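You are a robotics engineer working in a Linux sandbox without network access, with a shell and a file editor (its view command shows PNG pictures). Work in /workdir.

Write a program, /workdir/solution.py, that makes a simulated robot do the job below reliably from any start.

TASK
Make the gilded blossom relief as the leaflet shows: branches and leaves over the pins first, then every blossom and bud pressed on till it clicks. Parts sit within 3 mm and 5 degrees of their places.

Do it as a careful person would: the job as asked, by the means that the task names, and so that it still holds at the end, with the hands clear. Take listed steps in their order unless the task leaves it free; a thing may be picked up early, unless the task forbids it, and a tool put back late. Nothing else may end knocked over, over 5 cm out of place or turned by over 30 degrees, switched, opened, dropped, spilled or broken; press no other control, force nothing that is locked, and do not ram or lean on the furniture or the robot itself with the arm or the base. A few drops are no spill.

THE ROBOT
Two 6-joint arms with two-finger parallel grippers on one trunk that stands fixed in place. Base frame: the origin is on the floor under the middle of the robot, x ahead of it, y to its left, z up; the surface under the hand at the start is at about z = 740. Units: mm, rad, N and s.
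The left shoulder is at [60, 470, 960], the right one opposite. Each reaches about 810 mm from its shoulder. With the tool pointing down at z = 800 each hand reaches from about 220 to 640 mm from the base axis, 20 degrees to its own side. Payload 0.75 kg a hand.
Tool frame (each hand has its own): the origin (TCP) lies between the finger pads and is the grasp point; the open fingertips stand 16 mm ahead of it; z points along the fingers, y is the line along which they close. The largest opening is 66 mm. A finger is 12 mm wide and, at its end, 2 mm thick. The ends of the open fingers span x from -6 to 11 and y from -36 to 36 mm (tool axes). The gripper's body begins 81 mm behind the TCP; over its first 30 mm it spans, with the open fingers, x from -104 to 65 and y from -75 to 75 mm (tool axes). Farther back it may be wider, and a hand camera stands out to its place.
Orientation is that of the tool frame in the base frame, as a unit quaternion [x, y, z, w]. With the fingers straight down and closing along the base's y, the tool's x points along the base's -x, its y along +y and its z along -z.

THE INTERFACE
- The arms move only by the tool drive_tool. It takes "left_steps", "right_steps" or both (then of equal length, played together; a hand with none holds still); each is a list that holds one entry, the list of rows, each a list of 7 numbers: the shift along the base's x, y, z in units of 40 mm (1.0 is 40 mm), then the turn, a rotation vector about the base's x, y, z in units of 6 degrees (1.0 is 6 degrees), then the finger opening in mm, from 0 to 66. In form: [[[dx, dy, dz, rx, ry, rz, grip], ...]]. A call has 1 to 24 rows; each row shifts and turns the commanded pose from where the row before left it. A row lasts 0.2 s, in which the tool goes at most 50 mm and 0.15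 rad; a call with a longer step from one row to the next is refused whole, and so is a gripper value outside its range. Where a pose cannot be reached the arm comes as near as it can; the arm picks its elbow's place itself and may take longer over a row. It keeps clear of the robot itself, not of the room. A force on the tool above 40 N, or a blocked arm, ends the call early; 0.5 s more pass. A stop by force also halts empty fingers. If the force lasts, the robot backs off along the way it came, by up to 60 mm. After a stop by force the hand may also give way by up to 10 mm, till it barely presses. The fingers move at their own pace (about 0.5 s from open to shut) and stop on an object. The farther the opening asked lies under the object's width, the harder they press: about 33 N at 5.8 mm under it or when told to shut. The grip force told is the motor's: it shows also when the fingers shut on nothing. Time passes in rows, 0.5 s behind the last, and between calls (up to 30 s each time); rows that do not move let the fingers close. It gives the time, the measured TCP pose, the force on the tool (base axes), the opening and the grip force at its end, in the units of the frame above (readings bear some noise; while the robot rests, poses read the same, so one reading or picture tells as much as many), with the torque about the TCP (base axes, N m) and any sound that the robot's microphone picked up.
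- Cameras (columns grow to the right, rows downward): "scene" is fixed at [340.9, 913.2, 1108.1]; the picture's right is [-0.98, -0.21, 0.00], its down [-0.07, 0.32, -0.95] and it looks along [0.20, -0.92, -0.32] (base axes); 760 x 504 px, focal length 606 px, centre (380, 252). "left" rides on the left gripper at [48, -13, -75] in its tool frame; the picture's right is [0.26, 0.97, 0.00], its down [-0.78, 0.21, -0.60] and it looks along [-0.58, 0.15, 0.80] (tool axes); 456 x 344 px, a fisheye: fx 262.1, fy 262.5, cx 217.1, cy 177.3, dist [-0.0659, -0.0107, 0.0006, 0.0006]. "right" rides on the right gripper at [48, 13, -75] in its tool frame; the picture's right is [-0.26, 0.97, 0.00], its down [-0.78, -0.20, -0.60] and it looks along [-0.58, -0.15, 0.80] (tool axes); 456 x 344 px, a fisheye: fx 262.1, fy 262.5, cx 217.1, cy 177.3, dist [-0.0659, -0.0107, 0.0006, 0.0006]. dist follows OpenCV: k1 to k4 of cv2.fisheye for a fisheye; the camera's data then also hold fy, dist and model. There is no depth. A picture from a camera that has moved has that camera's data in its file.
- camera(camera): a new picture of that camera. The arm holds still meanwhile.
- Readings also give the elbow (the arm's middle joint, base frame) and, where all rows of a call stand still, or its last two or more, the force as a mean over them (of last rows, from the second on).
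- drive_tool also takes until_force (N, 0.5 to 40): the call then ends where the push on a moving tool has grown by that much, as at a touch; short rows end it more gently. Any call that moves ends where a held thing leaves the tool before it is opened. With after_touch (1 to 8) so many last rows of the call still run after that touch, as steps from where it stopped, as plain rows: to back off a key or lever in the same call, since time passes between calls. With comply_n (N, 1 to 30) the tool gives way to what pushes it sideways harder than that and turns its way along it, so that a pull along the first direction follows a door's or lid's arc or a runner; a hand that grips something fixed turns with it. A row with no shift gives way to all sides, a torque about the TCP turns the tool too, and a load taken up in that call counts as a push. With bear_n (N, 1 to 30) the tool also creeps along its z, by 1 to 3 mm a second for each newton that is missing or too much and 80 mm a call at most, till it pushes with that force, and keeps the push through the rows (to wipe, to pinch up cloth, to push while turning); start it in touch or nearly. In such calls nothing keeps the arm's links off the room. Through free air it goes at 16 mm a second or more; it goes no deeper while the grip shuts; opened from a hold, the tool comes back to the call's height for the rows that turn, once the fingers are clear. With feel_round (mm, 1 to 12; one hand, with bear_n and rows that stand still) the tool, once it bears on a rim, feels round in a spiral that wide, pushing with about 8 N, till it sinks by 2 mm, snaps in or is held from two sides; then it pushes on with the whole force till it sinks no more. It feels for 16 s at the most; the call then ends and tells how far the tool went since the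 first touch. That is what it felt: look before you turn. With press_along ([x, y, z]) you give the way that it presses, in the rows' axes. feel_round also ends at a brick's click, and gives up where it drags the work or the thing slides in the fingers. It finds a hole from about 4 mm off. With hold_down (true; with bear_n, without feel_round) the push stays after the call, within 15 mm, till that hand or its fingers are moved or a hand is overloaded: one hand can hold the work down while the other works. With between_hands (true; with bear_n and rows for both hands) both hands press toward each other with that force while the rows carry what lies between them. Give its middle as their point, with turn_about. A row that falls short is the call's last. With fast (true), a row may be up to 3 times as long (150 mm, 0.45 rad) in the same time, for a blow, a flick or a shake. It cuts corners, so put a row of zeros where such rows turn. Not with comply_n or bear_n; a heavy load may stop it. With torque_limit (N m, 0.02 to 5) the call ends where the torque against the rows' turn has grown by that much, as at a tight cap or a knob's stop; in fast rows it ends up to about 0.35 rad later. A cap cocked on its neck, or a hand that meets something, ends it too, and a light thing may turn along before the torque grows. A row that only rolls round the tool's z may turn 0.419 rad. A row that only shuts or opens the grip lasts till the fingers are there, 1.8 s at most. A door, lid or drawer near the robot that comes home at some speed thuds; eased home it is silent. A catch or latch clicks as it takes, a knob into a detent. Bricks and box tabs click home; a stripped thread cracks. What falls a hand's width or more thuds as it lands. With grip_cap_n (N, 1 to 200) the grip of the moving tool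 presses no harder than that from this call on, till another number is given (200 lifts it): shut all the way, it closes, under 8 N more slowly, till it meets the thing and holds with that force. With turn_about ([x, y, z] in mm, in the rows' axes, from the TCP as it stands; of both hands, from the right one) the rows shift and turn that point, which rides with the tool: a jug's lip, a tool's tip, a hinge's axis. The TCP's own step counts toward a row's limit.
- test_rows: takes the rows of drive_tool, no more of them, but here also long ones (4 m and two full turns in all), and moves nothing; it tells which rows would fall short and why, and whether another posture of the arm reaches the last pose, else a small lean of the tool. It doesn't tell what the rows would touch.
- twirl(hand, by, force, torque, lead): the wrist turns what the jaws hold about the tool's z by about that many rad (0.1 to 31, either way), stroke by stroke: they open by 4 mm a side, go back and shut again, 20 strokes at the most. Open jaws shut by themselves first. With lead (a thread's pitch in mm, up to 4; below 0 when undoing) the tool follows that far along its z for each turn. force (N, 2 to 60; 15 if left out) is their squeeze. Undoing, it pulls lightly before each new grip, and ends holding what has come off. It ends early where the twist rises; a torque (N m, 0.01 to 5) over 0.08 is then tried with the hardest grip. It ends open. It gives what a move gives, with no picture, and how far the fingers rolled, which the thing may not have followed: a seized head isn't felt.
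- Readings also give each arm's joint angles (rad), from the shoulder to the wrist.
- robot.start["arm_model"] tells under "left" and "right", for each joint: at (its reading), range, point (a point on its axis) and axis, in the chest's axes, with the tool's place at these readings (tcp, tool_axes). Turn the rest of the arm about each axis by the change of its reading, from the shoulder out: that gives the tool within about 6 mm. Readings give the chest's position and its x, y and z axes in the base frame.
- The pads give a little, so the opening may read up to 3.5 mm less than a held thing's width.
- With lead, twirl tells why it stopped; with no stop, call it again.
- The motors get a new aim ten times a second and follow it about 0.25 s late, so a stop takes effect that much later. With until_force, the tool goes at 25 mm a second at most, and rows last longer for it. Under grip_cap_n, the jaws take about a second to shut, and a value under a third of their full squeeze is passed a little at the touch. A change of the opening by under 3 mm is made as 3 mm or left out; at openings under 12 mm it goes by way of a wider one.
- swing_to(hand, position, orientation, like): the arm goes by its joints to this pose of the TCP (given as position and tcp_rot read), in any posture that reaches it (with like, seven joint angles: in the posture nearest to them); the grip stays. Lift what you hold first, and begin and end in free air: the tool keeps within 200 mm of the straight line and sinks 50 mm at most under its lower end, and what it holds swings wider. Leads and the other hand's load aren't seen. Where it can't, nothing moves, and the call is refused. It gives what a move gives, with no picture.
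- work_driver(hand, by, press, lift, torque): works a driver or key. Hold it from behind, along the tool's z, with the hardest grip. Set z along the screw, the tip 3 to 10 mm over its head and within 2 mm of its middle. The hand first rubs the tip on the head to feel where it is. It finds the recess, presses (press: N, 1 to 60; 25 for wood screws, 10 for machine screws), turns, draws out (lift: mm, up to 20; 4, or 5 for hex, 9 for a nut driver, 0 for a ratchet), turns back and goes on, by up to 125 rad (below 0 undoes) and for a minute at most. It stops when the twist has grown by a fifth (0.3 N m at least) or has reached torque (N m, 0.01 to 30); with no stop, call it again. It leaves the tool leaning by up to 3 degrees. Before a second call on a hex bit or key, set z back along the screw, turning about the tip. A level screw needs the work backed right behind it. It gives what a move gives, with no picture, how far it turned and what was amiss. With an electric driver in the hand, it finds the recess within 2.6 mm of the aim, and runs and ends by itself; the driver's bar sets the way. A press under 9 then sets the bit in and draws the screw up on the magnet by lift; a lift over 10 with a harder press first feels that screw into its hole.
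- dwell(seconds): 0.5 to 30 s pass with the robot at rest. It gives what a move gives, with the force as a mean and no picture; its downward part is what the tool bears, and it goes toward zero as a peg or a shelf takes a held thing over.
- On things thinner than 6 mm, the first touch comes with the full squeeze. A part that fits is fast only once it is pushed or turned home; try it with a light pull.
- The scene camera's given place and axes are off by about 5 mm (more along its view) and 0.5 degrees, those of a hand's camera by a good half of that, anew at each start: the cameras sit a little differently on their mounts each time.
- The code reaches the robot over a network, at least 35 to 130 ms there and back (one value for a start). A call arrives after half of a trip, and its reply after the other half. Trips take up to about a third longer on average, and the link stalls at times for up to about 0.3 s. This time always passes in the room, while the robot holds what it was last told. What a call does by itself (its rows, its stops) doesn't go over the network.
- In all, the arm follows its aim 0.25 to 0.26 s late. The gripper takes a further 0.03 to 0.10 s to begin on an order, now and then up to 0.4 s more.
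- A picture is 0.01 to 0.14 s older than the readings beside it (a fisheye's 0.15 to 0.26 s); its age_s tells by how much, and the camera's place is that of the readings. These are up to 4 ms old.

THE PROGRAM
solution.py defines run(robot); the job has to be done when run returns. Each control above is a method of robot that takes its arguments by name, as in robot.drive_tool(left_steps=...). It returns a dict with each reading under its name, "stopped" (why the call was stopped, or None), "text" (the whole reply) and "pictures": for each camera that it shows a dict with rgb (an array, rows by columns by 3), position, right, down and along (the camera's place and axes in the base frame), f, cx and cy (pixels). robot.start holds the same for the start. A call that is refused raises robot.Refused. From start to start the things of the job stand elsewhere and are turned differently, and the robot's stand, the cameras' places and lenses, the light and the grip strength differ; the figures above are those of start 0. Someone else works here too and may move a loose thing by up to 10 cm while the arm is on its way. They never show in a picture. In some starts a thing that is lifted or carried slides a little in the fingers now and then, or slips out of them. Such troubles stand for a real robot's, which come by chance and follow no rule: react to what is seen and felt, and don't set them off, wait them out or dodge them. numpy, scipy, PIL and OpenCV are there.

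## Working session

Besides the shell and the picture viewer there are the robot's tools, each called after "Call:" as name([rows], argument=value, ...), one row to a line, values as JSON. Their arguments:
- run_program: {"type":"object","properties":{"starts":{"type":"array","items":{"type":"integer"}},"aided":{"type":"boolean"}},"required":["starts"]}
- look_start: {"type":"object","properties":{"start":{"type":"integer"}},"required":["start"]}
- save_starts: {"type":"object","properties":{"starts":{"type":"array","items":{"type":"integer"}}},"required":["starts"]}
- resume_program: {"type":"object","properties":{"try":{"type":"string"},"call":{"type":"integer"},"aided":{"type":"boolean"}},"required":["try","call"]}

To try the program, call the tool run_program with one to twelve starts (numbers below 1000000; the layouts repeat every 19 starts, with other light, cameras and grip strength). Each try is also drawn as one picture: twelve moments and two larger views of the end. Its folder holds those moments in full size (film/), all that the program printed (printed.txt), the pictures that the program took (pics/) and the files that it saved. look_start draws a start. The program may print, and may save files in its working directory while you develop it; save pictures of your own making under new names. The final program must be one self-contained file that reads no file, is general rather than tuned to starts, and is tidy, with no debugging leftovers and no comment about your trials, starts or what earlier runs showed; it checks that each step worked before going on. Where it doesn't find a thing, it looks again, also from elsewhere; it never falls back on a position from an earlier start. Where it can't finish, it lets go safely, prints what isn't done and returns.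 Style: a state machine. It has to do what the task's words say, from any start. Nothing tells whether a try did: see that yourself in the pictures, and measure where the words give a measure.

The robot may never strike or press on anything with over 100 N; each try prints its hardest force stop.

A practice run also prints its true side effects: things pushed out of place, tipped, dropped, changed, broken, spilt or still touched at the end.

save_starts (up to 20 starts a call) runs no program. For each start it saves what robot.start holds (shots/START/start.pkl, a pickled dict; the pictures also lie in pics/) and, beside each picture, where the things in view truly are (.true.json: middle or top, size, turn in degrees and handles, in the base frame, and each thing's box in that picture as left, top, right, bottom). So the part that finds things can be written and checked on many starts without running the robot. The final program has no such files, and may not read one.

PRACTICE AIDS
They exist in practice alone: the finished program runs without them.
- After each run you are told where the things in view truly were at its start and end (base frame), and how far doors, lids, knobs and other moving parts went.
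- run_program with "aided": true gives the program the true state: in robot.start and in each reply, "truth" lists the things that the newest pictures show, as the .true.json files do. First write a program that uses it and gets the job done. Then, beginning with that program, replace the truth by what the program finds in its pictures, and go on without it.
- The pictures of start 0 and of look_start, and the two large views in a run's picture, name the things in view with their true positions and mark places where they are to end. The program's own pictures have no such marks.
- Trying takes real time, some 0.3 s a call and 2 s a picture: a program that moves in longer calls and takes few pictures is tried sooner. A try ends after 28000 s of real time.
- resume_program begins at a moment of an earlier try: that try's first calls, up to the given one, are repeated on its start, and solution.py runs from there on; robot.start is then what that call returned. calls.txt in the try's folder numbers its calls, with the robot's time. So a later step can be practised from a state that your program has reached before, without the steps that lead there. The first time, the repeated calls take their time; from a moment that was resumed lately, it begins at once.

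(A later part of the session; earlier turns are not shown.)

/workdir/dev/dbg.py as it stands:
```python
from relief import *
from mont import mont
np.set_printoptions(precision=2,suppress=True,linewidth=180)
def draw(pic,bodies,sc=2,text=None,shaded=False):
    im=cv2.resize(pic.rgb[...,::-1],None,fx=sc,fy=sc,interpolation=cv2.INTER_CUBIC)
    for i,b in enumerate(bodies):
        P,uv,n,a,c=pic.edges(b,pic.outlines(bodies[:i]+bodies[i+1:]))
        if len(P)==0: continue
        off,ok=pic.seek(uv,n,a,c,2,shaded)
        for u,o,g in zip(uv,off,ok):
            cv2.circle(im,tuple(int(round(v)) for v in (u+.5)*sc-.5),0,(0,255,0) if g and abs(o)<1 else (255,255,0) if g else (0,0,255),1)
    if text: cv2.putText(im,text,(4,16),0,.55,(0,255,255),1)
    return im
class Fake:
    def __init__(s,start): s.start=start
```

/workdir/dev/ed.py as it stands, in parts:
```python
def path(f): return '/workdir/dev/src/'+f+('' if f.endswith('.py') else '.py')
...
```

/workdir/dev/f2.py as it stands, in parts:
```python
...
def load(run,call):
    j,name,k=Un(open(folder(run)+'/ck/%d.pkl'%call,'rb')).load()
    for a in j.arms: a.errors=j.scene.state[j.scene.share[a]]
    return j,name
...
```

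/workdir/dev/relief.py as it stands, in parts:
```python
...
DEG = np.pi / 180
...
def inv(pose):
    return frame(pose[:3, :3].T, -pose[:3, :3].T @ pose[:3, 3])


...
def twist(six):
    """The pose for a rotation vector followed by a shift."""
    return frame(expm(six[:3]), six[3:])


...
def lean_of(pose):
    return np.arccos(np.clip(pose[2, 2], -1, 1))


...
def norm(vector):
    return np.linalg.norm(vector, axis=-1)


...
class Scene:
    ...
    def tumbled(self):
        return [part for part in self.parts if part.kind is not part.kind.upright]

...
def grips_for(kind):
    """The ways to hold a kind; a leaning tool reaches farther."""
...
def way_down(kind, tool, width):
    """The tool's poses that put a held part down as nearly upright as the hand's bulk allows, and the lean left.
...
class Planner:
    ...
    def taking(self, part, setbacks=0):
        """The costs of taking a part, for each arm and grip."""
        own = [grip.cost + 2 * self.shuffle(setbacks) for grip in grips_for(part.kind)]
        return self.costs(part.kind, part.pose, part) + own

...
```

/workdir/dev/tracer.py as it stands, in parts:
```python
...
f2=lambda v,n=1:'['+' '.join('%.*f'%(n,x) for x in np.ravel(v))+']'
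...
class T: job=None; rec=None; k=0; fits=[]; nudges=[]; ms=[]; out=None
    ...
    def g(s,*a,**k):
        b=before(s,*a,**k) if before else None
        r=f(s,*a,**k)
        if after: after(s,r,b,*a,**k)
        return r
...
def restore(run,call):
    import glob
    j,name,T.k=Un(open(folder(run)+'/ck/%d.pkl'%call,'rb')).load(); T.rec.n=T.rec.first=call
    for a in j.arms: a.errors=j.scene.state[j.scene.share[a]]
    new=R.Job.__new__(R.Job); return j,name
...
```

```bash
cd /workdir/dev && f=$(find ../shots/0 -name "*.true.json" | head -1); echo $f; head -c 700 $f; echo; cat tracer.py | head -90; ls *.py | tr '\n' ' '
```

```text
../shots/0/pics/000_scene.true.json
{"time_s": 0.0, "things": [{"name": "gilded panel", "centre": [536.0, -75.0, 758.0], "size": [300.0, 220.0, 36.0], "yaw": -91.0, "tilt": 0, "foot_top_z": [740.0, 776.0], "box": [301, 225, 462, 302]}, {"name": "thick branch", "centre": [387.0, 198.0, 744.0], "size": [132.0, 91.0, 9.0], "yaw": -126.0, "tilt": 0, "foot_top_z": [740.0, 749.0], "box": [445, 314, 472, 371]}, {"name": "long branch", "centre": [606.0, 191.0, 744.0], "size": [145.0, 112.0, 9.0], "yaw": -132.0, "tilt": 0, "foot_top_z": [740.0, 749.0], "box": [270, 294, 340, 352]}, {"name": "forked branch", "centre": [356.0, 370.0, 744.0], "size": [78.0, 143.0, 9.0], "yaw": -98.0, "tilt": 0, "foot_top_z": [740.0, 749.0], "box": [413, 3
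"""dev only: logs what the job does"""
import pickle,time,copy,sys,os
from dbg import *
import relief as R
from rec import Rec,folder
STATES='calibrate search hunt drag plan_rake rake plan_pull slide choose pick carry align gauge insert fasten withdraw check press_home reopen set_down recover inspect straighten put_back plan_push finish'.split()
f2=lambda v,n=1:'['+' '.join('%.*f'%(n,x) for x in np.ravel(v))+']'
six=lambda P:f2(untwist(P)*[57.3,57.3,57.3,1,1,1])
class T: job=None; rec=None; k=0; fits=[]; nudges=[]; ms=[]; out=None
def log(*a): print(*a,file=T.out,flush=True)
def wrapm(cls,name,after=None,before=None):
    f=getattr(cls,name)
    def g(s,*a,**k):
        b=before(s,*a,**k) if before else None
        r=f(s,*a,**k)
        if after: after(s,r,b,*a,**k)
        return r
    g.__name__=name; setattr(cls,name,g)
def mark(view,body,shaded=False): view.marks=getattr(view,'marks',[])+[(body,shaded)]
def flush():
    v=getattr(T,'view',None)
    if v is not None:
        m=getattr(v,'marks',[]); cv2.imwrite('v%03d.jpg'%v.k,draw(v.picture,[b for b,_ in m],text='%d %s'%(v.k,v.state),shaded=any(s for _,s in m)),[1,88]); T.view=None
def install():
    def st(name):
        def b(j): T.state=name; name in('choose','rake','plan_pull','plan_push','recover','hunt','align','press_home','check') and not os.path.exists('ck/%d.pkl'%T.rec.n) and checkpoint(j,name); e=j.errand; log('%s #%d t%.0f sb%d'%(name.upper(),T.rec.n,T.rec.last['clock'],j.setbacks),*([e.arm.side,e.kind.name,f2(e.part.pose[:3,3],0),'tilt %.0f'%(e.grip.tilt/DEG),'->',e.place or ('upright' if e.spot is None else f2(e.spot[:2,3],0)),*(['lean %.0f w %.0f cost %.1f'%(lean_of(e.part.kind.attitude)/DEG,e.grip.width,e.grip.cost)] if e.part.kind is not e.part.kind.upright else [])] if name=='pick' else [j.stroke.arm.side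,j.stroke.handle,f2(j.stroke.move,0),'from',f2(j.scene.state[24:]*[1,1,1,57.3]),'expect',f2(j.stroke.poses[-1][:2,3]),round(yaw_of(j.stroke.poses[-1])/DEG),'tilt %.0f'%(180-lean_of(j.stroke.tool)/DEG)] if name=='slide' else []))
        wrapm(R.Job,name,before=b)
    for n in STATES+getattr(T,'more',[]):
        if hasattr(R.Job,n): st(n)
    def a(s,v,b,*x): flush(); T.k+=1; v.k=T.k; v.state=T.state; v.call=T.rec.n; T.view=v
    wrapm(R.Scene,'view',a)
    def a(s,r,b,view,others=(),anywhere=True):
        if r: mark(view,(s.relief(),inv(view.camera)@view.panel))
        if not r or b is None or apart(b,view.panel)>2 or T.state in('calibrate','slide') or T.last.score<.75: log('  v%d panel'%view.k,r,'%.2f %d'%(T.last.score,T.last.agreeing),f2(s.state[24:]*[1,1,1,57.3]),six(inv(b)@view.panel) if r else '',f2(view.arm.errors[:6]/DEG) if T.state=='calibrate' else '')
    wrapm(R.Scene,'find_panel',a,lambda s,*x,**k:setattr(T,'last',Match(None,None)) or s.panel)
    def a(s,r,b,*x,**k): T.last=max(T.last,r,key=lambda m:m.merit)
    wrapm(R.Scene,'fit_panel',a)
    def a(s,r,b,*x,**k): T.m=r; T.ms.append(r)
    wrapm(R.Picture,'match',a)
    def a(s,r,b,view,*x,**k):
        for p in r: mark(view,(p.kind.solids,inv(view.camera)@p.pose))
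        log('  v%d parts'%view.k,' '.join(p.kind.name[:2] for p in r),'missing',[k.name[:2] for k in T.job.missing()],len(s.parts))
    wrapm(R.Scene,'find_parts',a)
    def a(s,r,b,view,part,least): mark(view,(part.kind.solids,T.m.pose)); log('  v%d refit'%view.k,r,'%.2f %d'%(T.m.score,T.m.agreeing),six(inv(b)@part.pose))
    wrapm(R.Scene,'refit',a,lambda s,v,p,least:p.pose)
    def a(s,r,b,views,kind,middle,half):
        if r: mark(views[-1],(kind.bared,inv(views[-1].camera)@r[0].pose))
        ms=[]
        for m in r:
            if all(norm(m.pose[:3,2]-o.pose[:3,2])>.35 or apart(m.pose,o.pose)>10 for o in ms): ms.append(m)
        log('  v%d fallen%d %s:'%(views[-1].k,len(views),kind.name),' | '.join('%.2f %d %s lean %.0f'%(m.score,m.agreeing,f2(m.pose[:3,3]-[0,0,s.table],0),lean_of(m.pose)/DEG) for m in ms[:2]))
    wrapm(R.Scene,'find_fallen',a)
    def a(s,r,b,kind,P):
        p=s.parts[-1]; mid=apply(P,[0,0,kind.level])
        near=sorted([t for t in T.rec.truth or [] if t['name']==kind.name],key=lambda t:norm(np.array(t['centre'])[:2]-mid[:2]))[:1]
        log('  ADDED',p.kind.name,f2(mid,0),'lean %.0f'%(lean_of(P)/DEG),'floor %.1f'%(p.pose[2,3]-s.table),'panel' if s.on_panel(mid) else '',*['TRUE %s tilt %s'%(f2(t['centre'],0),t.get('tilt')) for t in near])
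    wrapm(R.Scene,'add_fallen',a)
    def a(s,r,b,errand,hold):
        if errand.part.kind is not errand.part.kind.upright or lean_of(r[0]@hold.pose)>.05: log('    landing',f2(errand.spot[:3,3],0),'n',len(r),'tilt %.0f'%(180-lean_of(r[0])/DEG),'lean %.0f'%(lean_of(r[0]@hold.pose)/DEG),f2(errand.arm.angles_for(r[0]),2))
    wrapm(R.Planner,'landing',a)
    def a(s,r,b,place):
        if r: t=s.scene.panel@place.filled@r[2]; log('    turning',place,'%.1f'%(place.askew/DEG),r[0].side,'tilt %.0f'%(r[1].tilt/DEG),'room %.1f'%min(s.room(x,r[1].opening,s.columns(place)) for x in (t,s.scene.panel@place.filled@frame(rz(-place.askew))@r[2])))
        else: log('    turning',place,'NO WAY')
    wrapm(R.Planner,'turning',a)
    def a(s,r,b,view,hold):
        m=max(T.ms,key=lambda m:m.merit); P=view.arm.fingers@hold.pose; kind=hold.kind
        mark(view,(kind.solids,P),True); log('  v%d held %.2f %d w%.1f%s'%(view.k,m.score,m.agreeing,view.arm.opening,'*'*(len(T.ms)>1)),six(inv(b)@hold.pose))
        T.fits.append(dict(what='held',state=T.state,k=view.k,call=view.call,kind=kind.name,pose=P,before=view.arm.fingers@b,fingers=view.arm.fingers,opening=view.arm.opening,panel=inv(view.camera)@s.panel,filled=[p.filled for p in s.places],seat=T.job.seat))
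    wrapm(R.Scene,'fit_held',a,lambda s,v,h:setattr(T,'ms',[]) or h.pose)
    wrapm(R.Hold,'gauge',lambda s,r,b,eye,by:log('    gauged %.1f'%by))
    def a(s,r,b,view,place):
        if view.panel is None or not T.ms: return
        T.m=max(T.ms,key=lambda m:m.merit)
        P=inv(view.camera)@view.panel; e=inv(P@place.pose)@T.m.pose; e=frame(rz(-round(yaw_of(e)/place.kind.period)*place.kind.period))@e if 0 else e@frame(rz(-round(yaw_of(e)/place.kind.period)*place.kind.period))
        if T.state!='inspect': mark(view,(place.kind.solids,T.m.pose))
        if T.state!='inspect' or not r or abs(place.askew)>2*DEG: log('  v%d check'%view.k,place,r,'%.2f %d'%(T.m.score,T.m.agreeing),six(e))
        T.fits.append(dict(what='check',k=view.k,call=view.call,kind=place.kind.name,place=s.places.index(place),good=r,pose=T.m.pose,error=e,score=T.m.score,fingers=view.arm.fingers,opening=view.arm.opening,panel=P,filled=[p.filled for p in s.places]))
    wrapm(R.Scene,'check_place',a,lambda *x:setattr(T,'ms',[]))
    def where(j):
        if j.hold is None or j.seat is None or T.state=='set_down': return ''
        e=inv(j.panel)@j.arm.tool()@j.hold.pose; d=j.panel[:3,:3]@(e[:3,3]-j.seat[:3,3]); d=rz(-j.arm.bearing(j.arm.tool()[:3,3]))@d
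        return f2([d[0],d[1],e[2,3]])
    def a(s,r,b,step,point=TIP,free=True,**k):
        T.nudges.append(dict(side=s.side,state=T.state,free=free,step=step,went=apply(s.tool(),point)-b[0],angles=b[1],aim=b[2],angles1=s.angles,aim1=s.aim,point=point,force=s.force,call=T.rec.n))
        if T.state=='set_down' and not free: T.trail.append('F'+f2(s.force,0))
        if T.state in('insert','gauge'): T.trail.append(where(T.job)+('' if free else 'F%.0f'%s.force[2]))
        if T.state=='slide' and not free: T.trail.append(f2(s.force,0)+'w%.0f'%s.opening)
    wrapm(R.Arm,'nudge',a,lambda s,step,point=TIP,*x,**k:(apply(s.tool(),point),s.angles,s.aim))
    def a(s,r,b,force,point=TIP):
        if force: T.trail.append('P%d%s%s%s'%(force,where(T.job),f2(s.force,0),'!' if s.clicked else ''))
ba.py ba2.py build.py cases.py cs.py data0.py dbg.py drops.py e1.py ed.py ex.py ex2.py f1.py f2.py f3.py f4.py f5.py f6.py f7.py f8.py f9.py fing.py fing2.py fit0.py fit1.py fit2.py g1.py g2.py geo.py golden.py good_022.py id1.py id2.py kin0.py leaf.py leaf2.py lint.py m2.py mont.py off.py ortho.py p1.py p2.py p3.py parts.py parts2.py plot.py rec.py relief.py replay.py sm.py sol_trace.py solution_060.py solution_065.py stiff.py stiff2.py t1.py t2.py t3.py t4.py t5.py t6.py t7.py t8.py t9.py tracer.py truth.py u1.py u2.py u3.py u4.py u5.py u6.py u7.py vis0.py vis1.py x1.py x10.py x2.py x3.py x4.py x5.py x6.py x7.py x8.py x9.py xlib.py xp.py xr.py xr2.py xt.py xt2.py y1.py y2.py y3.py y4.py y5.py z1.py z2.py z3.py z4.py z5.py z6.py z7.py z8.py z9.py 
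```

```bash
cd /workdir/dev && cat > w1.py <<'EOF'
"""top-down views of the table from the hand cameras' survey pictures"""
import json,glob,os,sys,cv2,numpy as np
def truth(s):
    T={}
    for f in glob.glob('/workdir/shots/%d/pics/*.true.json'%s):
        for t in json.load(open(f))['things']: T[(t['name'],tuple(t['centre']))]=t
    return list(T.values())
X,Y=np.meshgrid(np.arange(100,1000,5.),np.arange(800,-800,-5.),indexing='ij')
P=np.stack([X,Y,X*0+740],-1)[::-1]
def top(f):
    d=json.load(open(f[:-4]+'.json')); im=cv2.imread(f)
    c=(P-d['position'])@np.array([d['right'],d['down'],d['along']]).T
    off=np.hypot(c[...,0],c[...,1]); a=np.arctan2(off,c[...,2]); r=a*np.polyval(np.r_[d['dist'][::-1],1],a*a)/off
    u,v=c[...,0]*r*d['f']+d['cx'],c[...,1]*r*d['fy']+d['cy']
    o=cv2.remap(im,u.astype('f4'),v.astype('f4'),1)
    ok=(a<.9)&(u>2)&(u<453)&(v>2)&(v<341)&(o.max(-1)>60)
    return o,ok/np.linalg.norm(P-d['position'],axis=-1)
tiles=[]
runs={int(d.split('start')[1])%19:d for d in sorted(glob.glob('/workdir/runs/06[05]_*'))}
for s in range(19):
    T=truth(s); p=[t for t in T if 'panel' in t['name']][0]; ys=[t['centre'][1] for t in T]
    print(s,p['centre'],p['yaw'],min(ys),max(ys),runs.get(s,'')[-12:])
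    if s not in runs: continue
    fs=[f for f in sorted(glob.glob(runs[s]+'/pics/*t.png'),key=lambda f:int(os.path.basename(f).split('_')[0]))][10:18]
    ims,ws=zip(*[top(f) for f in fs]); k=np.argmax(ws,0); im=np.take_along_axis(np.array(ims),k[None,...,None],0)[0].copy(); im[np.max(ws,0)==0]=0
    for y in (-600,-500,500,600): cv2.line(im,((800-y)//5,0),((800-y)//5,180),(0,255,0),1)
    cv2.putText(im,'%d y%d %d'%(s,p['centre'][1],p['yaw']),(110,14),0,.45,(0,255,255),1); tiles.append(im)
tiles+=[tiles[0]*0]*(-len(tiles)%5)
cv2.imwrite('a.png',np.vstack([np.hstack(tiles[i:i+5]) for i in range(0,len(tiles),5)]))
EOF
python3 w1.py
```

```text
0 [536.0, -75.0, 758.0] -91.0 -548.0 370.0 065_start437
1 [514.0, 31.0, 758.0] -76.0 -405.0 494.0 065_start438
2 [550.0, 16.0, 758.0] -92.0 -422.0 474.0 065_start439
3 [549.0, 2.0, 758.0] -90.0 -397.0 479.0 065_start440
4 [496.0, 16.0, 758.0] -96.0 -364.0 445.0 065_start441
5 [496.0, 37.0, 758.0] -83.0 -375.0 496.0 065_start442
6 [524.0, 9.0, 758.0] -92.0 -455.0 468.0 065_start443
7 [495.0, 49.0, 758.0] -89.0 -348.0 481.0 065_start444
8 [491.0, 0.0, 758.0] -93.0 -356.0 462.0 065_start445
9 [494.0, 41.0, 758.0] -95.0 -403.0 441.0 065_start446
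10 [506.0, 25.0, 758.0] -103.0 -422.0 472.0 065_start447
11 [559.0, 9.0, 758.0] -88.0 -434.0 494.0 060_start429
12 [542.0, 21.0, 758.0] -92.0 -382.0 466.0 060_start430
13 [532.0, 11.0, 758.0] -87.0 -383.0 453.0 060_start431
14 [493.0, 13.0, 758.0] -94.0 -312.0 452.0 060_start432
15 [539.0, 13.0, 758.0] -88.0 -384.0 449.0 060_start433
16 [505.0, 29.0, 758.0] -82.0 -378.0 477.0 060_start434
17 [554.0, 19.0, 758.0] -85.0 -332.0 416.0 060_start435
18 [486.0, 1.0, 758.0] -87.0 -417.0 452.0 065_start436
```

View /workdir/dev/a.png

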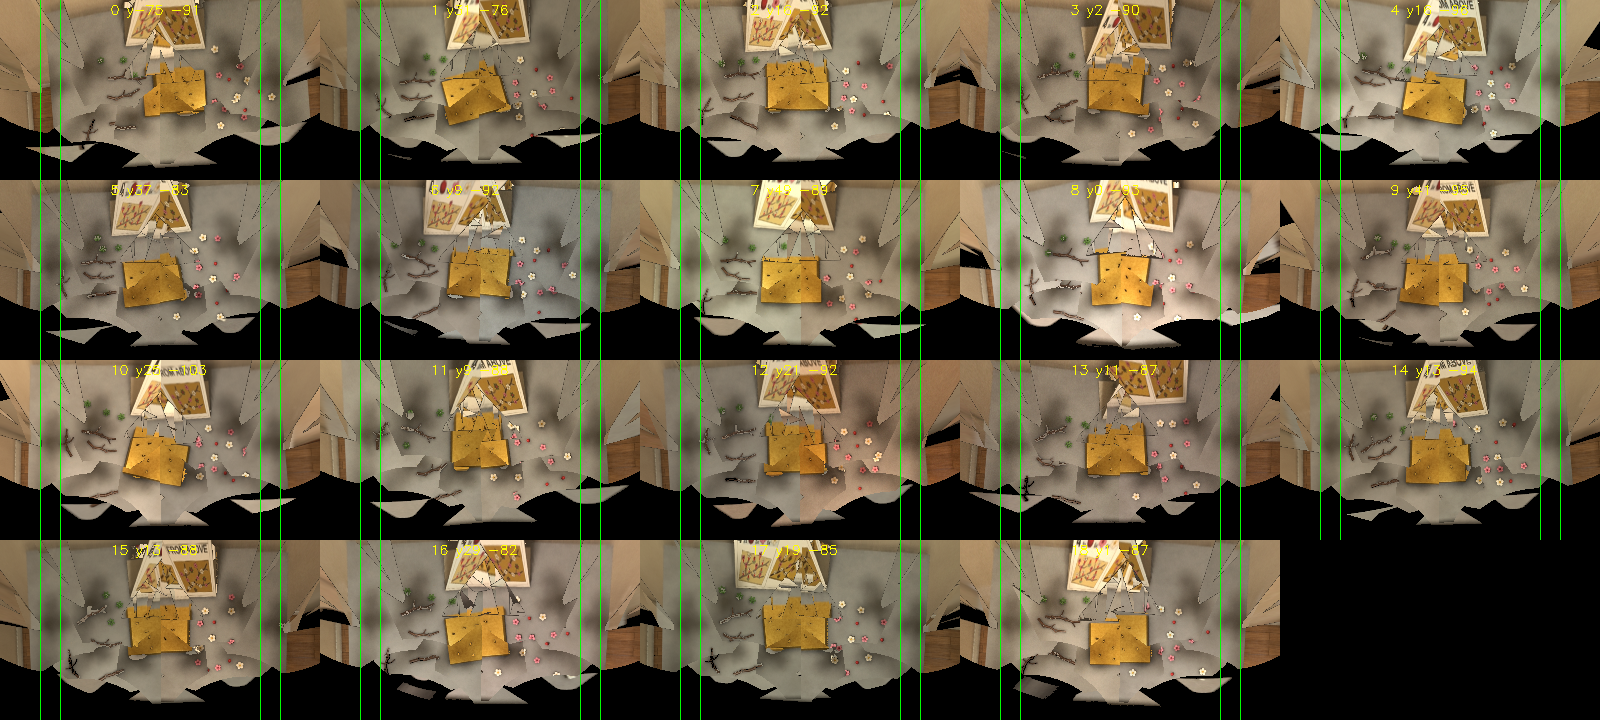

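```bash
cd /workdir/dev && sed -n 1,128p src/f_plan.py; sed -n 185,330p src/f_plan.py
```

```text
# ---------------------------------------------------------------- ways to hold things

TILTS = np.array([0, 10, 18, 25, 32, 38, 44, 49]) * DEG
RESCUE_TILTS = np.array([-38, -25, 0, 25, 44]) * DEG
DRAG_TILTS = np.array([0, 25, 38, 48, 56]) * DEG
STEEPEST_FITTING = 26 * DEG
TIGHT = 100  # the cost of a pose that is only a last resort
PIN_OPENING, PUSH_GAP = 24, 9
RAKE, RAKE_GAP = BRANCHES[3], 15
EASY_REACH, FAR_REACH = 670, 700  # level distances from a shoulder
STAND_FRONT, STAND_TOP = 185., 836.  # the robot's own base plate
LEAFLET_ZONE = np.array([(805, y, 90, 900) for y in range(-200, 201, 50)])  # discs over the table's far middle
HAND_BODY = np.array([(x, y, -81) for x in np.linspace(-104, 65, 12) for y in np.linspace(-75, 75, 11)]
                     + [(x, y, -69) for x in (40, 53, 66) for y in np.linspace(-28, 28, 6)])


def hand_points(opening):
    """Points on the fingers' skin and under the hand's body, in the tool's axes."""
    rings = [FINGER_TIP + (FINGER_WAIST - FINGER_TIP) * share for share in (0, .08, .16, .26, .38, .55, .75, 1)]
    skin = np.vstack([np.linspace(corners[k], corners[k + 2], 5) for corners in rings for k in (0, 1)])
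    skin = np.vstack([skin, FINGER_ROOT]) + [0, opening / 2, 0]
    return np.vstack([skin, skin * [1, -1, 1], HAND_BODY])


OPEN_HAND = hand_points(OPEN)


def clearance(points, discs, bottom=-np.inf):
    """The least gap between points and upright columns."""
    points = points[(points[:, 2] < discs[:, 3].max(initial=-1e3) + 10) & (points[:, 2] > bottom)]
    level = norm(points[:, None, :2] - discs[None, :, :2]) - discs[:, 2]
    return np.maximum(level, points[:, None, 2] - discs[:, 3]).min(initial=10)


def gaps_between(these, those):
    """The level gaps between two sets of discs."""
    return norm(these[:, None, :2] - those[None, :, :2]) - these[:, None, 2] - those[None, :, 2]


class Grip:
    """The tool's pose in a part's axes: the pads meet at `point`, with the fingertips at the height `tip`.

    `snug` is how the part moves as the pads close; `righting` is the cost of then putting it down upright.
    `raking` is the part's pose when it is about to push a thing at the origin along x."""

    def __init__(self, point, heading, tilt, tip, width, cost=0., spare=12):
        turn, rise = pointing(heading, tilt), point[2] - tip
        inset = min(5, rise / (2 * abs(np.sin(tilt)) + 1e-9))
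        depth = (rise - inset * abs(np.sin(tilt))) / np.cos(tilt)
        self.tool = frame(turn, point - turn @ [3.9 + np.sign(tilt) * (5 - inset), 0, 16.9 - depth])
        self.point, self.tilt, self.width, self.opening = point, abs(tilt), width, width + spare
        self.cost, self.snug, self.righting, self.raking = cost + (tilt / .3) ** 2, np.eye(4), 0., None


def room_on(branch, tool, width):
    """The gap between the half-open fingers and the rest of a branch."""
    return clearance(apply(tool, np.vstack([hand_points(width + 3), hand_points(width + 12)])), branch.discs, -1)


def branch_pinches(branch):
    """Points along a branch's thick limb, with its heading, width and height there."""
    return [((x, y, 4.5), heading_of(b - a), width, height)
            for a, b in branch.spans for x, y, width, height in np.linspace(a, b, 6)[1:-1] if height > 8]


@cache
def grips_for(kind):
    """The ways to hold a kind; a leaning tool reaches farther."""
    if kind is not kind.upright:
        return list(rescue_grips(kind))
    if kind is BUD:
        return [Grip((0, 0, 8), 0, tilt, 3, 16) for tilt in TILTS]
    if kind is LEAF:
        ways = [(tilt, 0) for tilt in TILTS] + [(TILTS[-1], 3.5), (TILTS[-1], 7)]
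        return [Grip(rz(heading) @ (-short, 0, 5), heading, tilt, 1.2, 37, short ** 2 / 2)
                for heading in (7.5 * DEG, 37.5 * DEG) for tilt, short in ways]
    if kind not in BRANCHES:
        return [Grip((0, 0, 11), side * np.pi / 2, tilt, 3, 2 * kind.radius - 1) for side in (1, -1) for tilt in TILTS]
    grips = []
    for (point, heading, width, _), turn, tilt in product(branch_pinches(kind), (0, np.pi), TILTS):
        grip = Grip(point, heading + turn, tilt, 1.2, width, (norm(point[:2]) / 20) ** 2)
        room = room_on(kind, grip.tool, width)
        grip.cost += 3 * max(0, 1 - room)
        if room > .2 and norm(point[:2]) < 52:
            grips.append(grip)
    return grips + list(rake_grips()) if kind is RAKE else grips


def rake_grips():
    """Grips on either end of the bent branch; its other end then pushes with its hollow side, pressed to the table."""
    for (handle, blade), tilt in product(permutations([RAKE.spans[0], RAKE.spans[3][::-1]]), TILTS[4:]):
        x, y, width, _ = .75 * handle[0] + .25 * handle[1]
        grip = Grip((x, y, 4.5), heading_of(handle[1] - handle[0]), tilt, 1.2, width, TIGHT)
        end = flat(*blade[0][:2], 3, heading_of(blade[1] - blade[0]))
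        hollow = np.sign(end[1, 1])
        grip.raking = inv(end @ flat(20, hollow * (23 + RAKE_GAP), 0, hollow * np.pi / 2))
        yield grip


def rescue_grips(kind):
    """Grips on a tumbled part, across it or from its top to its underside, whichever lies more or less level."""
    upright, attitude = kind.upright, kind.attitude
    if upright in BRANCHES:
        pinches = [(point, *way, 5.5) for point, heading, width, height in branch_pinches(upright)
                   for way in ((rz(heading)[:, 1], width), (UP, height))]
    else:
        usual, height = grips_for(upright)[0], upright.discs[0, 3]
        by_socket = upright in (PINK, WHITE) and lean_of(attitude) > 150 * DEG
        point, width, below = (4 * UP, 14.6, 3.5) if by_socket else (usual.point, usual.width, 5.5)
        downhill = heading_of(attitude[2])
        pinches = [(point, rz(downhill + turn)[:, 1], width, below) for turn in np.arange(8) * np.pi / 8]
        pinches.append((height / 2 * UP, UP, height, 5.5))
    for (point, closing, width, below), side, tilt, spare in product(pinches, (1, -1), RESCUE_TILTS, (12, 4)):
        point, closing = apply(attitude, point), attitude[:3, :3] @ closing
        heading, slope = heading_of(closing), np.arcsin(np.clip(closing[2], -1, 1))
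        if abs(slope) > (46 if upright in BRANCHES else 25) * DEG or (spare < 12 and upright in BRANCHES):
            continue
        grip = Grip(point, heading + side * np.pi / 2, tilt, max(1.2, point[2] - below), width,
                    (slope / .2) ** 2 + (norm(point[:2]) / 25) ** 2 + 12 - spare, spare)
        grip.snug = frame(expm(slope * rz(heading)[:, 1]), point) @ shift(-point)
        tool = inv(grip.snug @ attitude) @ grip.tool
        if upright not in BRANCHES or room_on(upright, tool, width) > 0:
            lean = way_down(upright, tool, width)[1]
            helps = lean < max((27 if upright is BUD else 50) * DEG, lean_of(attitude) - 85 * DEG)
            grip.righting = (lean / .25) ** 2 if helps else np.inf
            yield grip


def distance_left(panel, goal):
    """How far the panel is from a pose, with its turn counted in."""
    return np.hypot(apart(panel, goal), 90 * wrap(yaw_of(panel) - yaw_of(goal)))


def gap_to_panel(discs, poses):
    points = np.c_[discs[:, :2], np.zeros(len(discs))]
    return min((norm(np.maximum(abs(apply(inv(pose), points)[:, :2]) - HALF_PANEL, 0)) - discs[:, 2]).min()
               for pose in poses)


def gap_to_stand(points):
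    return np.maximum(points[:, 0] - STAND_FRONT, points[:, 2] - STAND_TOP).min()


def stand_off(arm, tool, height):
    """A pose over a grip, drawn back along the fingers where the stand and the wrist allow, with the part in view."""
    for back in np.linspace(.7 * height, 0, 5):
        pose = shift(0, 0, height - back) @ tool @ shift(0, 0, -back / max(-tool[2, 2], .6))
        roll, pitch = arm.angles_for(pose)[3:5]
        if gap_to_stand(apply(pose, OPEN_HAND)) > 8 and abs(roll) < 1.9 and pitch > .25:
            break
    return pose


class Planner:
    """Weighs tool poses by the arm's comfort and the room round the hand."""

    def __init__(self, scene, arms):
        self.scene, self.arms = scene, arms
        self.chance = np.random.default_rng(0)

    def shuffle(self, setbacks):
        """A random cost that grows with the setbacks, so that other ways get their turn."""
        return self.chance.uniform(0, min(setbacks, 8))

    def columns(self, *without):
        """All that stands up from the table or the panel, as covering discs."""
        scene = self.scene
        things = [(part.kind, part.pose) for part in scene.parts if part not in without]
        things += [(place.kind, scene.panel @ place.filled) for place in scene.places
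                   if place.filled is not None and place not in without]
        return np.vstack([discs_of(PANEL, scene.panel)[1:]] + [discs_of(*thing) for thing in things])

    def room(self, tool, opening, columns):
        """The least gap between the hand and the things round it."""
        points = apply(tool, hand_points(opening))
        local = apply(inv(self.scene.panel), points)
        beside = np.maximum((abs(local[:, :2]) - HALF_PANEL).max(1), local[:, 2] - FACE)
        room = min(clearance(points, columns[norm(columns[:, :2] - tool[:2, 3]) < 160]), gap_to_stand(points))
        return room if self.scene.on_panel(tool[:3, 3]) and beside.min() > 0 else min(room, beside.min())

    def strain(self, arm, tool):
        """How awkward a pose is for an arm."""
        if not arm.reaches(tool):
            return np.inf
        angles = arm.angles_for(tool)
        if tool[0, 3] < 340 and gap_to_stand(apply(arm.forward(angles), OPEN_HAND)) < 1:
            return np.inf
        at_limit = angles[4] < .3 or angles[1] > arm.lowest - .012
        return ((max(arm.stretch(tool) - 520, 0) / 25) ** 2 + (angles[5] / 1.2) ** 2 + (angles[3] / .8) ** 2
                + (max(.6 - angles[4], 0) / .2) ** 2 + (TIGHT if at_limit else 0))

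    def cost(self, arm, tool, grip, columns):
        room = min(self.room(tool, opening, columns) for opening in (grip.width + 2, grip.opening - 2))
        if room <= -1.5:
            return np.inf
        return self.strain(arm, tool) + max(6 - room, 0) ** 2 / 3 + (TIGHT if room < .5 else 0)

    def best_turn(self, arm, kind, tool, grip, pose, columns):
        """The least cost and its tool pose, over the turns of a part that look alike; `tool` is in the part's axes."""
        best = np.inf, None
        tools = [pose @ turn @ tool for turn in kind.turns]
        for strain, tool in sorted(((self.strain(arm, tool), tool) for tool in tools), key=first):
            if strain >= best[0]:
                break
            best = min(best, (self.cost(arm, tool, grip, columns), tool), key=first)
        return best

    def costs(self, kind, pose, thing=None, steepest=np.pi):
        """For each arm and each of the kind's grips, the cost of holding it at a pose."""
        columns = self.columns(thing)
        return np.array([[self.best_turn(arm, kind, grip.tool, grip, pose, columns)[0]
                          if grip.tilt < steepest else np.inf for grip in grips_for(kind)] for arm in self.arms])

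    def viewpoints(self, target, distance, tilt, busy, setbacks):
        """An arm and two poses from which its camera sees a point aslant, from different sides."""
        ways = []
        for arm, heading, lean in product(self.arms, np.arange(16) * np.pi / 8, (0, .2, .35, .5, .7, .9)):
            turn = pointing(heading, lean)
            tool = frame(turn, target - turn @ apply(inv(arm.fingers), distance * np.array([0, -.2, .98])))
            tool[2, 3] += max(self.scene.table + 55 - apply(tool, OPEN_HAND)[:, 2].min(), 0)
            cost = min(self.strain(arm, tool), arm.stretch(tool) + 1e3) + ((lean - tilt) / .15) ** 2
            ways.append((cost + (0 if arm is busy else 2) + self.shuffle(setbacks), arm, heading, tool))
        pairs = [(a[0] + b[0] + ((abs(wrap(a[2] - b[2])) - np.pi / 2) / .25) ** 2, a[1], a[3], b[3])
                 for a, b in combinations(sorted(ways, key=first)[:50], 2) if a[1] is b[1]]
        return min(pairs, key=first)[1:]

    def taking(self, part, setbacks=0):
        """The costs of taking a part, for each arm and grip."""
        own = [grip.cost + 2 * self.shuffle(setbacks) for grip in grips_for(part.kind)]
        return self.costs(part.kind, part.pose, part) + own

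    def errand(self, part, costs, **goal):
        """The errand with the cheapest arm and grip."""
        arm, grip = np.unravel_index(costs.argmin(), costs.shape)
        return Errand(self.arms[arm], part, grips_for(part.kind)[grip], **goal)

    def fitting(self, places, setbacks):
        """The next errand for places of one kind: straight to a place if one grip will do, else by way of the table."""
        kind = places[0].kind
        parts = [part for part in self.scene.parts if part.kind is kind]
        if not parts:
            return None
        takes = np.array([self.taking(part, setbacks) for part in parts])
        puts = np.array([self.costs(kind, self.scene.panel @ place.pose, place, STEEPEST_FITTING) for place in places])
        totals = takes[:, None] + puts[None]
        least = np.minimum(totals.min((2, 3)), 1e4)
        i, j = min(zip(*linear_sum_assignment(least)), key=lambda pair: least[pair])
        if least[i, j] < TIGHT:
            return self.errand(parts[i], totals[i, j], place=places[j])
        easiest = takes.min((1, 2)).argmin()
        errand = self.detour(parts[easiest], takes[easiest], puts.min(0), [self.scene.panel])
        return errand if errand or least[i, j] == 1e4 else self.errand(parts[i], totals[i, j], place=places[j])

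    def turning(self, place):
        """An arm, a grip and the tool's pose in the part's axes, with which the part on a place can be turned back."""
        pose, columns, ways = self.scene.panel @ place.filled, self.columns(place), []
        for arm, grip, turn in product(self.arms, grips_for(place.kind), place.kind.turns):
            tools = [pose @ frame(rz(yaw)) @ turn @ grip.tool for yaw in (0, -place.askew)]
            cost = grip.cost + max(self.cost(arm, tool, grip, columns) for tool in tools)
            ways.append((cost + 2 * self.shuffle(place.twists - 1), arm, grip, turn @ grip.tool))
        cost, *way = min(ways, key=first)
        return way if cost < np.inf else None

    def righting(self, setbacks):
        """An errand that sets a tumbled part upright, or else lays it where that can be done."""
        for part in self.scene.tumbled():
            take, put = self.taking(part, setbacks), np.array([[grip.righting for grip in grips_for(part.kind)]] * 2)
            if (take + put).min() < take.min() + put.min() + 25:
                return self.errand(part, take + put)
            errand = self.detour(part, take, put, [self.scene.panel])
            if errand:
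                return errand
        return None
```

```bash
cd /workdir/dev && sed -n 90,150p tracer.py | cut -c1-260; ls ../runs/066_start437/ck | sort -n | tr '\n' ' '; grep -h "landing" ../runs/0[3-6]*/trace.txt | awk '{print $6, $7, $8, $9, $10, $11}' | sort | uniq -c | sort -k3,3n -k7,7n | tail -70 | tr '\n' ';'
```

```text
        if force: T.trail.append('P%d%s%s%s'%(force,where(T.job),f2(s.force,0),'!' if s.clicked else ''))
        elif T.trail: log('   ',*T.trail); T.trail=[]
    wrapm(R.Arm,'press',a)
    wrapm(R.Job,'let_go',before=lambda s,**k:s.errand.place and T.state=='fasten' and T.trail.append('end'+where(s)))
    def a(s,r,b,goal,tol,point=TIP,*x,**k):
        if T.state=='rake': log('    rake settle',f2(s.arm.miss(goal,point)),f2(s.arm.force))
        if not r: log('    settle failed',f2(s.arm.miss(goal,point)),s.arm.halted,f2(s.arm.force))
    wrapm(R.Job,'settle',a)
    def a(s,r,b,w):
        if w==0: log('    shut',s.opening)
    wrapm(R.Arm,'set_grip',a)
    def a(s,r,b,tools,*x,**k):
        if T.state in('rake',) or (T.state=='straighten' and k.get('free') is False): log('    move end',f2(s.miss(tools[-1])),f2(s.force),s.halted,'w%.1f'%s.opening)
    wrapm(R.Arm,'move',a)
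    T.trail=[]; T.state='start'
class Pk(pickle.Pickler):
    def persistent_id(s,o):
        if type(o) is R.Kind: return ('k',o.name)
        if isinstance(o,Rec): return ('r',)
class Un(pickle.Unpickler):
    def persistent_load(s,i): return T.rec if i[0]=='r' else {k.name:k for k in R.KINDS+[R.PANEL]}[i[1]]
def checkpoint(j,name):
    os.makedirs('ck',exist_ok=True); Pk(open('ck/%d.pkl'%T.rec.n,'wb')).dump((j,name,T.k))
def restore(run,call):
    import glob
    j,name,T.k=Un(open(folder(run)+'/ck/%d.pkl'%call,'rb')).load(); T.rec.n=T.rec.first=call
    for a in j.arms: a.errors=j.scene.state[j.scene.share[a]]
    new=R.Job.__new__(R.Job); return j,name
def go(j,state):
    first=j.calibrate; j.calibrate=lambda:(delattr(j,'calibrate'),getattr(j,state))[1]; j.run()
def run(robot,setup=None,resume=None):
    T.out=open('trace.txt','w'); install(); T.rec=Rec(robot,log); t=time.time()
    if resume: T.job,name=restore(*resume); setup=setup or (lambda j:go(j,name))
    else: T.job=R.Job(T.rec)
    try:
        (setup or R.Job.run)(T.job)
    finally:
        flush(); T.rec.save(); pickle.dump((T.fits,T.nudges),open('fits.pkl','wb')); print('calls',T.rec.n,'views',T.k,'clock',T.rec.last['clock'],'cpu %.0f'%time.process_time(),'wall %.0f'%(time.time()-t))
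51.pkl 62.pkl 73.pkl 100.pkl 113.pkl 124.pkl 158.pkl 183.pkl 205.pkl 223.pkl 236.pkl 247.pkl 262.pkl 272.pkl 295.pkl 524.pkl 528.pkl 808.pkl 823.pkl 845.pkl 848.pkl 859.pkl 882.pkl 885.pkl 896.pkl 906.pkl 918.pkl 922.pkl 946.pkl 949.pkl 1025.pkl 1204.pkl 1375.pkl 1555.pkl 1742.pkl 1779.pkl 1783.pkl 2041.pkl 2220.pkl 2242.pkl 2263.pkl 2281.pkl       1 1 tilt 23 lean 0 [-0.17;      1 1 tilt 24 lean 0 [-0.17;      1 1 tilt 27 lean 3 [-0.94;      1 1 tilt 3 lean 18 [0.16;      1 1 tilt 3 lean 3 [0.40;      1 1 tilt 38 lean 0 [0.05;      1 1 tilt 4 lean 24 [0.23;      1 1 tilt 4 lean 3 [0.40;      1 1 tilt 41 lean 0 [0.14;      1 1 tilt 41 lean 0 [0.20;      1 1 tilt 43 lean 0 [0.19;      1 1 tilt 43 lean 21 [0.10;      1 1 tilt 45 lean 18 [0.09;      1 1 tilt 48 lean 0 [0.58;      1 1 tilt 49 lean 0 [0.58;      1 1 tilt 49 lean 129 [-0.14;      1 1 tilt 5 lean 3 [0.21;      1 1 tilt 5 lean 3 [0.32;      1 1 tilt 52 lean 3 [-0.82;      1 1 tilt 53 lean 12 [-0.22;      1 1 tilt 53 lean 12 [-0.55;      1 1 tilt 54 lean 12 [-0.20;      1 1 tilt 54 lean 12 [-0.57;      1 1 tilt 54 lean 3 [0.19;      1 1 tilt 54 lean 3 [0.71;      1 1 tilt 55 lean 12 [-0.55;      1 1 tilt 55 lean 12 [-0.83;      1 1 tilt 55 lean 12 [0.71;      1 1 tilt 55 lean 3 [-0.55;      1 1 tilt 55 lean 3 [0.19;      1 1 tilt 55 lean 3 [0.71;      1 1 tilt 55 lean 9 [-0.58;      1 1 tilt 56 lean 12 [0.73;      1 1 tilt 56 lean 54 [-0.51;      1 1 tilt 56 lean 75 [0.68;      1 1 tilt 56 lean 84 [-0.53;      1 1 tilt 56 lean 90 [-0.00;      1 1 tilt 56 lean 90 [-0.01;      1 1 tilt 57 lean 24 [0.71;      1 1 tilt 57 lean 27 [0.71;      1 1 tilt 57 lean 33 [-0.22;      1 1 tilt 57 lean 51 [-0.54;      1 1 tilt 57 lean 6 [0.05;      1 1 tilt 57 lean 84 [-0.56;      1 1 tilt 57 lean 84 [0.67;      1 1 tilt 58 lean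 6 [0.05;      1 1 tilt 58 lean 81 [-0.55;      1 1 tilt 58 lean 84 [-0.41;      1 1 tilt 58 lean 84 [0.16;      1 1 tilt 58 lean 84 [0.26;      1 1 tilt 59 lean 81 [-0.58;      1 1 tilt 59 lean 84 [0.16;      1 1 tilt 6 lean 3 [0.32;      1 1 tilt 60 lean 81 [-0.16;      1 1 tilt 60 lean 81 [0.05;      1 1 tilt 60 lean 81 [0.06;      1 1 tilt 61 lean 81 [-0.15;      1 1 tilt 61 lean 81 [-0.57;      1 1 tilt 61 lean 81 [-0.58;      1 1 tilt 63 lean 117 [-0.41;      1 1 tilt 75 lean 105 [-0.03;      1 1 tilt 9 lean 6 [-0.18;      1 8 tilt 74 lean 81 [-0.80;      1 8 tilt 74 lean 81 [-0.81;      1 8 tilt 74 lean 81 [-0.88;      1 8 tilt 75 lean 81 [-0.88;      2 1 tilt 35 lean 0 [-0.92;      2 1 tilt 43 lean 6 [0.19;      2 1 tilt 48 lean 0 [-0.44;      3 1 tilt 1 lean 0 [0.54;
```

```bash
cd /workdir/dev && cat > w2.py <<'EOF'
from tracer import *
import tracer
class Dummy: pass
T.rec=Dummy(); T.rec.n=0
for call in (247,272):
    j,name=restore('066_start437',call)
    part=j.scene.tumbled()[0]; grips=R.grips_for(part.kind)
    take=j.planner.taking(part,0); put=np.array([g.righting for g in grips])
    print('call',call,'grips',len(grips),'finite righting',np.isfinite(put).sum())
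    tot=take+put
    for k in np.argsort(tot.ravel())[:10]:
        a,i=np.unravel_index(k,tot.shape); g=grips[i]
        tool=inv(g.snug@part.kind.attitude)@g.tool
        way,lean=R.way_down(part.kind.upright,tool,g.width)
        print(' arm',a,'pt',f2(g.point),'tilt %.0f w %.1f cost %.1f take %.1f right %.1f'%(g.tilt/DEG,g.width,g.cost,take[a,i],g.righting),'n',len(way),'lean %.0f'%(lean/DEG),'first tilt %.0f'%(180-lean_of(way[0])/DEG),'part lean %.0f'%(lean_of(way[0]@inv(tool))/DEG))
        res=[]
        rng=np.random.default_rng(0)
        for _ in range(30):
            t=tool@twist(rng.normal(0,1,6)*[.02,.02,.02,1,.3,1]); w,l=R.way_down(part.kind.upright,t,g.width); res.append((len(w),round(l/DEG)))
        import collections; print('     ',dict(collections.Counter(res)))
EOF
python3 w2.py
```

```text
call 247 grips 155 finite righting 115
 arm 1 pt [29.0 -35.3 5.1] tilt 0 w 13.2 cost 3.3 take 4.4 right 0.0 n 8 lean 0 first tilt 75 part lean 105
      {(8, 0): 4, (1, 129): 7, (1, 126): 4, (1, 123): 3, (1, 144): 2, (1, 114): 1, (1, 117): 3, (1, 150): 1, (1, 120): 1, (1, 105): 2, (1, 141): 1, (1, 111): 1}
 arm 0 pt [29.0 -35.3 5.1] tilt 0 w 13.2 cost 3.3 take 4.9 right 0.0 n 8 lean 0 first tilt 75 part lean 105
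      {(1, 144): 2, (1, 105): 6, (1, 126): 2, (8, 0): 4, (1, 123): 2, (1, 102): 3, (1, 108): 1, (1, 138): 3, (1, 141): 4, (1, 114): 1, (1, 111): 1, (1, 135): 1}
 arm 1 pt [32.2 -39.1 5.1] tilt 0 w 13.1 cost 4.1 take 5.2 right 0.0 n 8 lean 0 first tilt 75 part lean 105
      {(8, 0): 4, (1, 132): 2, (1, 126): 4, (1, 129): 4, (1, 123): 3, (1, 153): 1, (1, 147): 2, (1, 111): 2, (1, 117): 2, (1, 159): 1, (1, 105): 2, (1, 144): 1, (1, 141): 1, (1, 114): 1}
 arm 1 pt [29.0 -35.3 5.1] tilt 0 w 13.2 cost 3.3 take 5.8 right 0.0 n 8 lean 0 first tilt 75 part lean 105
      {(1, 144): 2, (1, 105): 6, (1, 126): 2, (8, 0): 4, (1, 123): 2, (1, 102): 3, (1, 108): 1, (1, 138): 3, (1, 141): 4, (1, 114): 1, (1, 111): 1, (1, 135): 1}
 arm 0 pt [32.2 -39.1 5.1] tilt 0 w 13.1 cost 4.1 take 6.1 right 0.0 n 8 lean 0 first tilt 75 part lean 105
      {(1, 144): 2, (1, 105): 6, (1, 126): 2, (8, 0): 4, (1, 123): 2, (1, 147): 1, (1, 102): 3, (1, 108): 1, (1, 141): 5, (1, 150): 1, (1, 138): 1, (1, 114): 1, (1, 111): 1}
 arm 1 pt [32.2 -39.1 5.1] tilt 0 w 13.1 cost 4.1 take 6.5 right 0.0 n 8 lean 0 first tilt 75 part lean 105
      {(1, 144): 2, (1, 105): 6, (1, 126): 2, (8, 0): 4, (1, 123): 2, (1, 147): 1, (1, 102): 3, (1, 108): 1, (1, 141): 5, (1, 150): 1, (1, 138): 1, (1, 114): 1, (1, 111): 1}
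 arm 1 pt [35.4 -42.8 5.1] tilt 0 w 13.1 cost 4.9 take 6.7 right 0.0 n 8 lean 0 first tilt 75 part lean 105
      {(8, 0): 4, (1, 141): 2, (1, 126): 3, (1, 129): 1, (1, 123): 4, (1, 162): 1, (1, 150): 3, (1, 132): 2, (1, 111): 1, (1, 120): 1, (1, 165): 1, (1, 105): 2, (1, 147): 1, (1, 153): 1, (1, 108): 1, (1, 117): 1, (1, 114): 1}
 arm 1 pt [29.0 -35.3 5.1] tilt 25 w 13.2 cost 5.5 take 7.6 right 0.0 n 8 lean 0 first tilt 74 part lean 81
      {(8, 0): 30}
 arm 1 pt [29.0 -35.3 5.1] tilt 25 w 13.2 cost 5.5 take 8.1 right 0.0 n 8 lean 0 first tilt 74 part lean 81
      {(8, 0): 30}
 arm 1 pt [35.4 -42.8 5.1] tilt 0 w 13.1 cost 4.9 take 10.3 right 0.0 n 8 lean 0 first tilt 75 part lean 105
      {(1, 147): 2, (1, 105): 6, (1, 126): 2, (8, 0): 4, (1, 123): 2, (1, 102): 4, (1, 141): 3, (1, 159): 1, (1, 138): 1, (1, 111): 2, (1, 153): 1, (1, 150): 1, (1, 144): 1}
call 272 grips 155 finite righting 111
 arm 0 pt [-32.9 56.5 5.2] tilt 0 w 15.1 cost 6.9 take 15.5 right 0.0 n 8 lean 0 first tilt 75 part lean 105
      {(1, 111): 3, (1, 129): 7, (1, 117): 4, (1, 126): 2, (1, 153): 4, (1, 132): 1, (1, 141): 1, (8, 0): 3, (1, 123): 2, (1, 120): 1, (1, 114): 1, (1, 144): 1}
 arm 1 pt [-32.9 56.5 5.2] tilt 0 w 15.1 cost 6.9 take 18.3 right 0.0 n 8 lean 0 first tilt 75 part lean 105
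      {(1, 111): 3, (1, 129): 7, (1, 117): 4, (1, 126): 2, (1, 153): 4, (1, 132): 1, (1, 141): 1, (8, 0): 3, (1, 123): 2, (1, 120): 1, (1, 114): 1, (1, 144): 1}
 arm 1 pt [9.2 -6.9 4.9] tilt 38 w 13.8 cost 5.1 take 7.3 right 23.2 n 1 lean 69 first tilt 73 part lean 69
      {(1, 69): 13, (1, 66): 17}
 arm 1 pt [11.8 -12.3 4.9] tilt 38 w 13.7 cost 5.4 take 7.5 right 23.2 n 1 lean 69 first tilt 73 part lean 69
      {(1, 69): 13, (1, 66): 17}
 arm 1 pt [9.2 -6.9 4.9] tilt 44 w 13.8 cost 6.8 take 11.8 right 19.3 n 1 lean 63 first tilt 73 part lean 63
      {(1, 63): 27, (1, 66): 3}
 arm 1 pt [14.4 -17.8 4.9] tilt 38 w 13.6 cost 5.7 take 8.2 right 23.2 n 1 lean 69 first tilt 73 part lean 69
      {(1, 69): 13, (1, 66): 17}
 arm 1 pt [11.8 -12.3 4.9] tilt 44 w 13.7 cost 7.0 take 12.1 right 19.3 n 1 lean 63 first tilt 73 part lean 63
      {(1, 60): 9, (1, 63): 21}
 arm 1 pt [6.6 -1.4 4.9] tilt 38 w 14.0 cost 5.0 take 8.5 right 23.2 n 1 lean 69 first tilt 73 part lean 69
      {(1, 69): 13, (1, 66): 17}
 arm 1 pt [14.4 -17.8 4.9] tilt 44 w 13.6 cost 7.4 take 12.5 right 19.3 n 1 lean 63 first tilt 73 part lean 63
      {(1, 60): 13, (1, 63): 17}
 arm 1 pt [6.6 -1.4 4.9] tilt 44 w 14.0 cost 6.6 take 12.0 right 21.2 n 1 lean 66 first tilt 70 part lean 66
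      {(1, 66): 29, (1, 63): 1}
```

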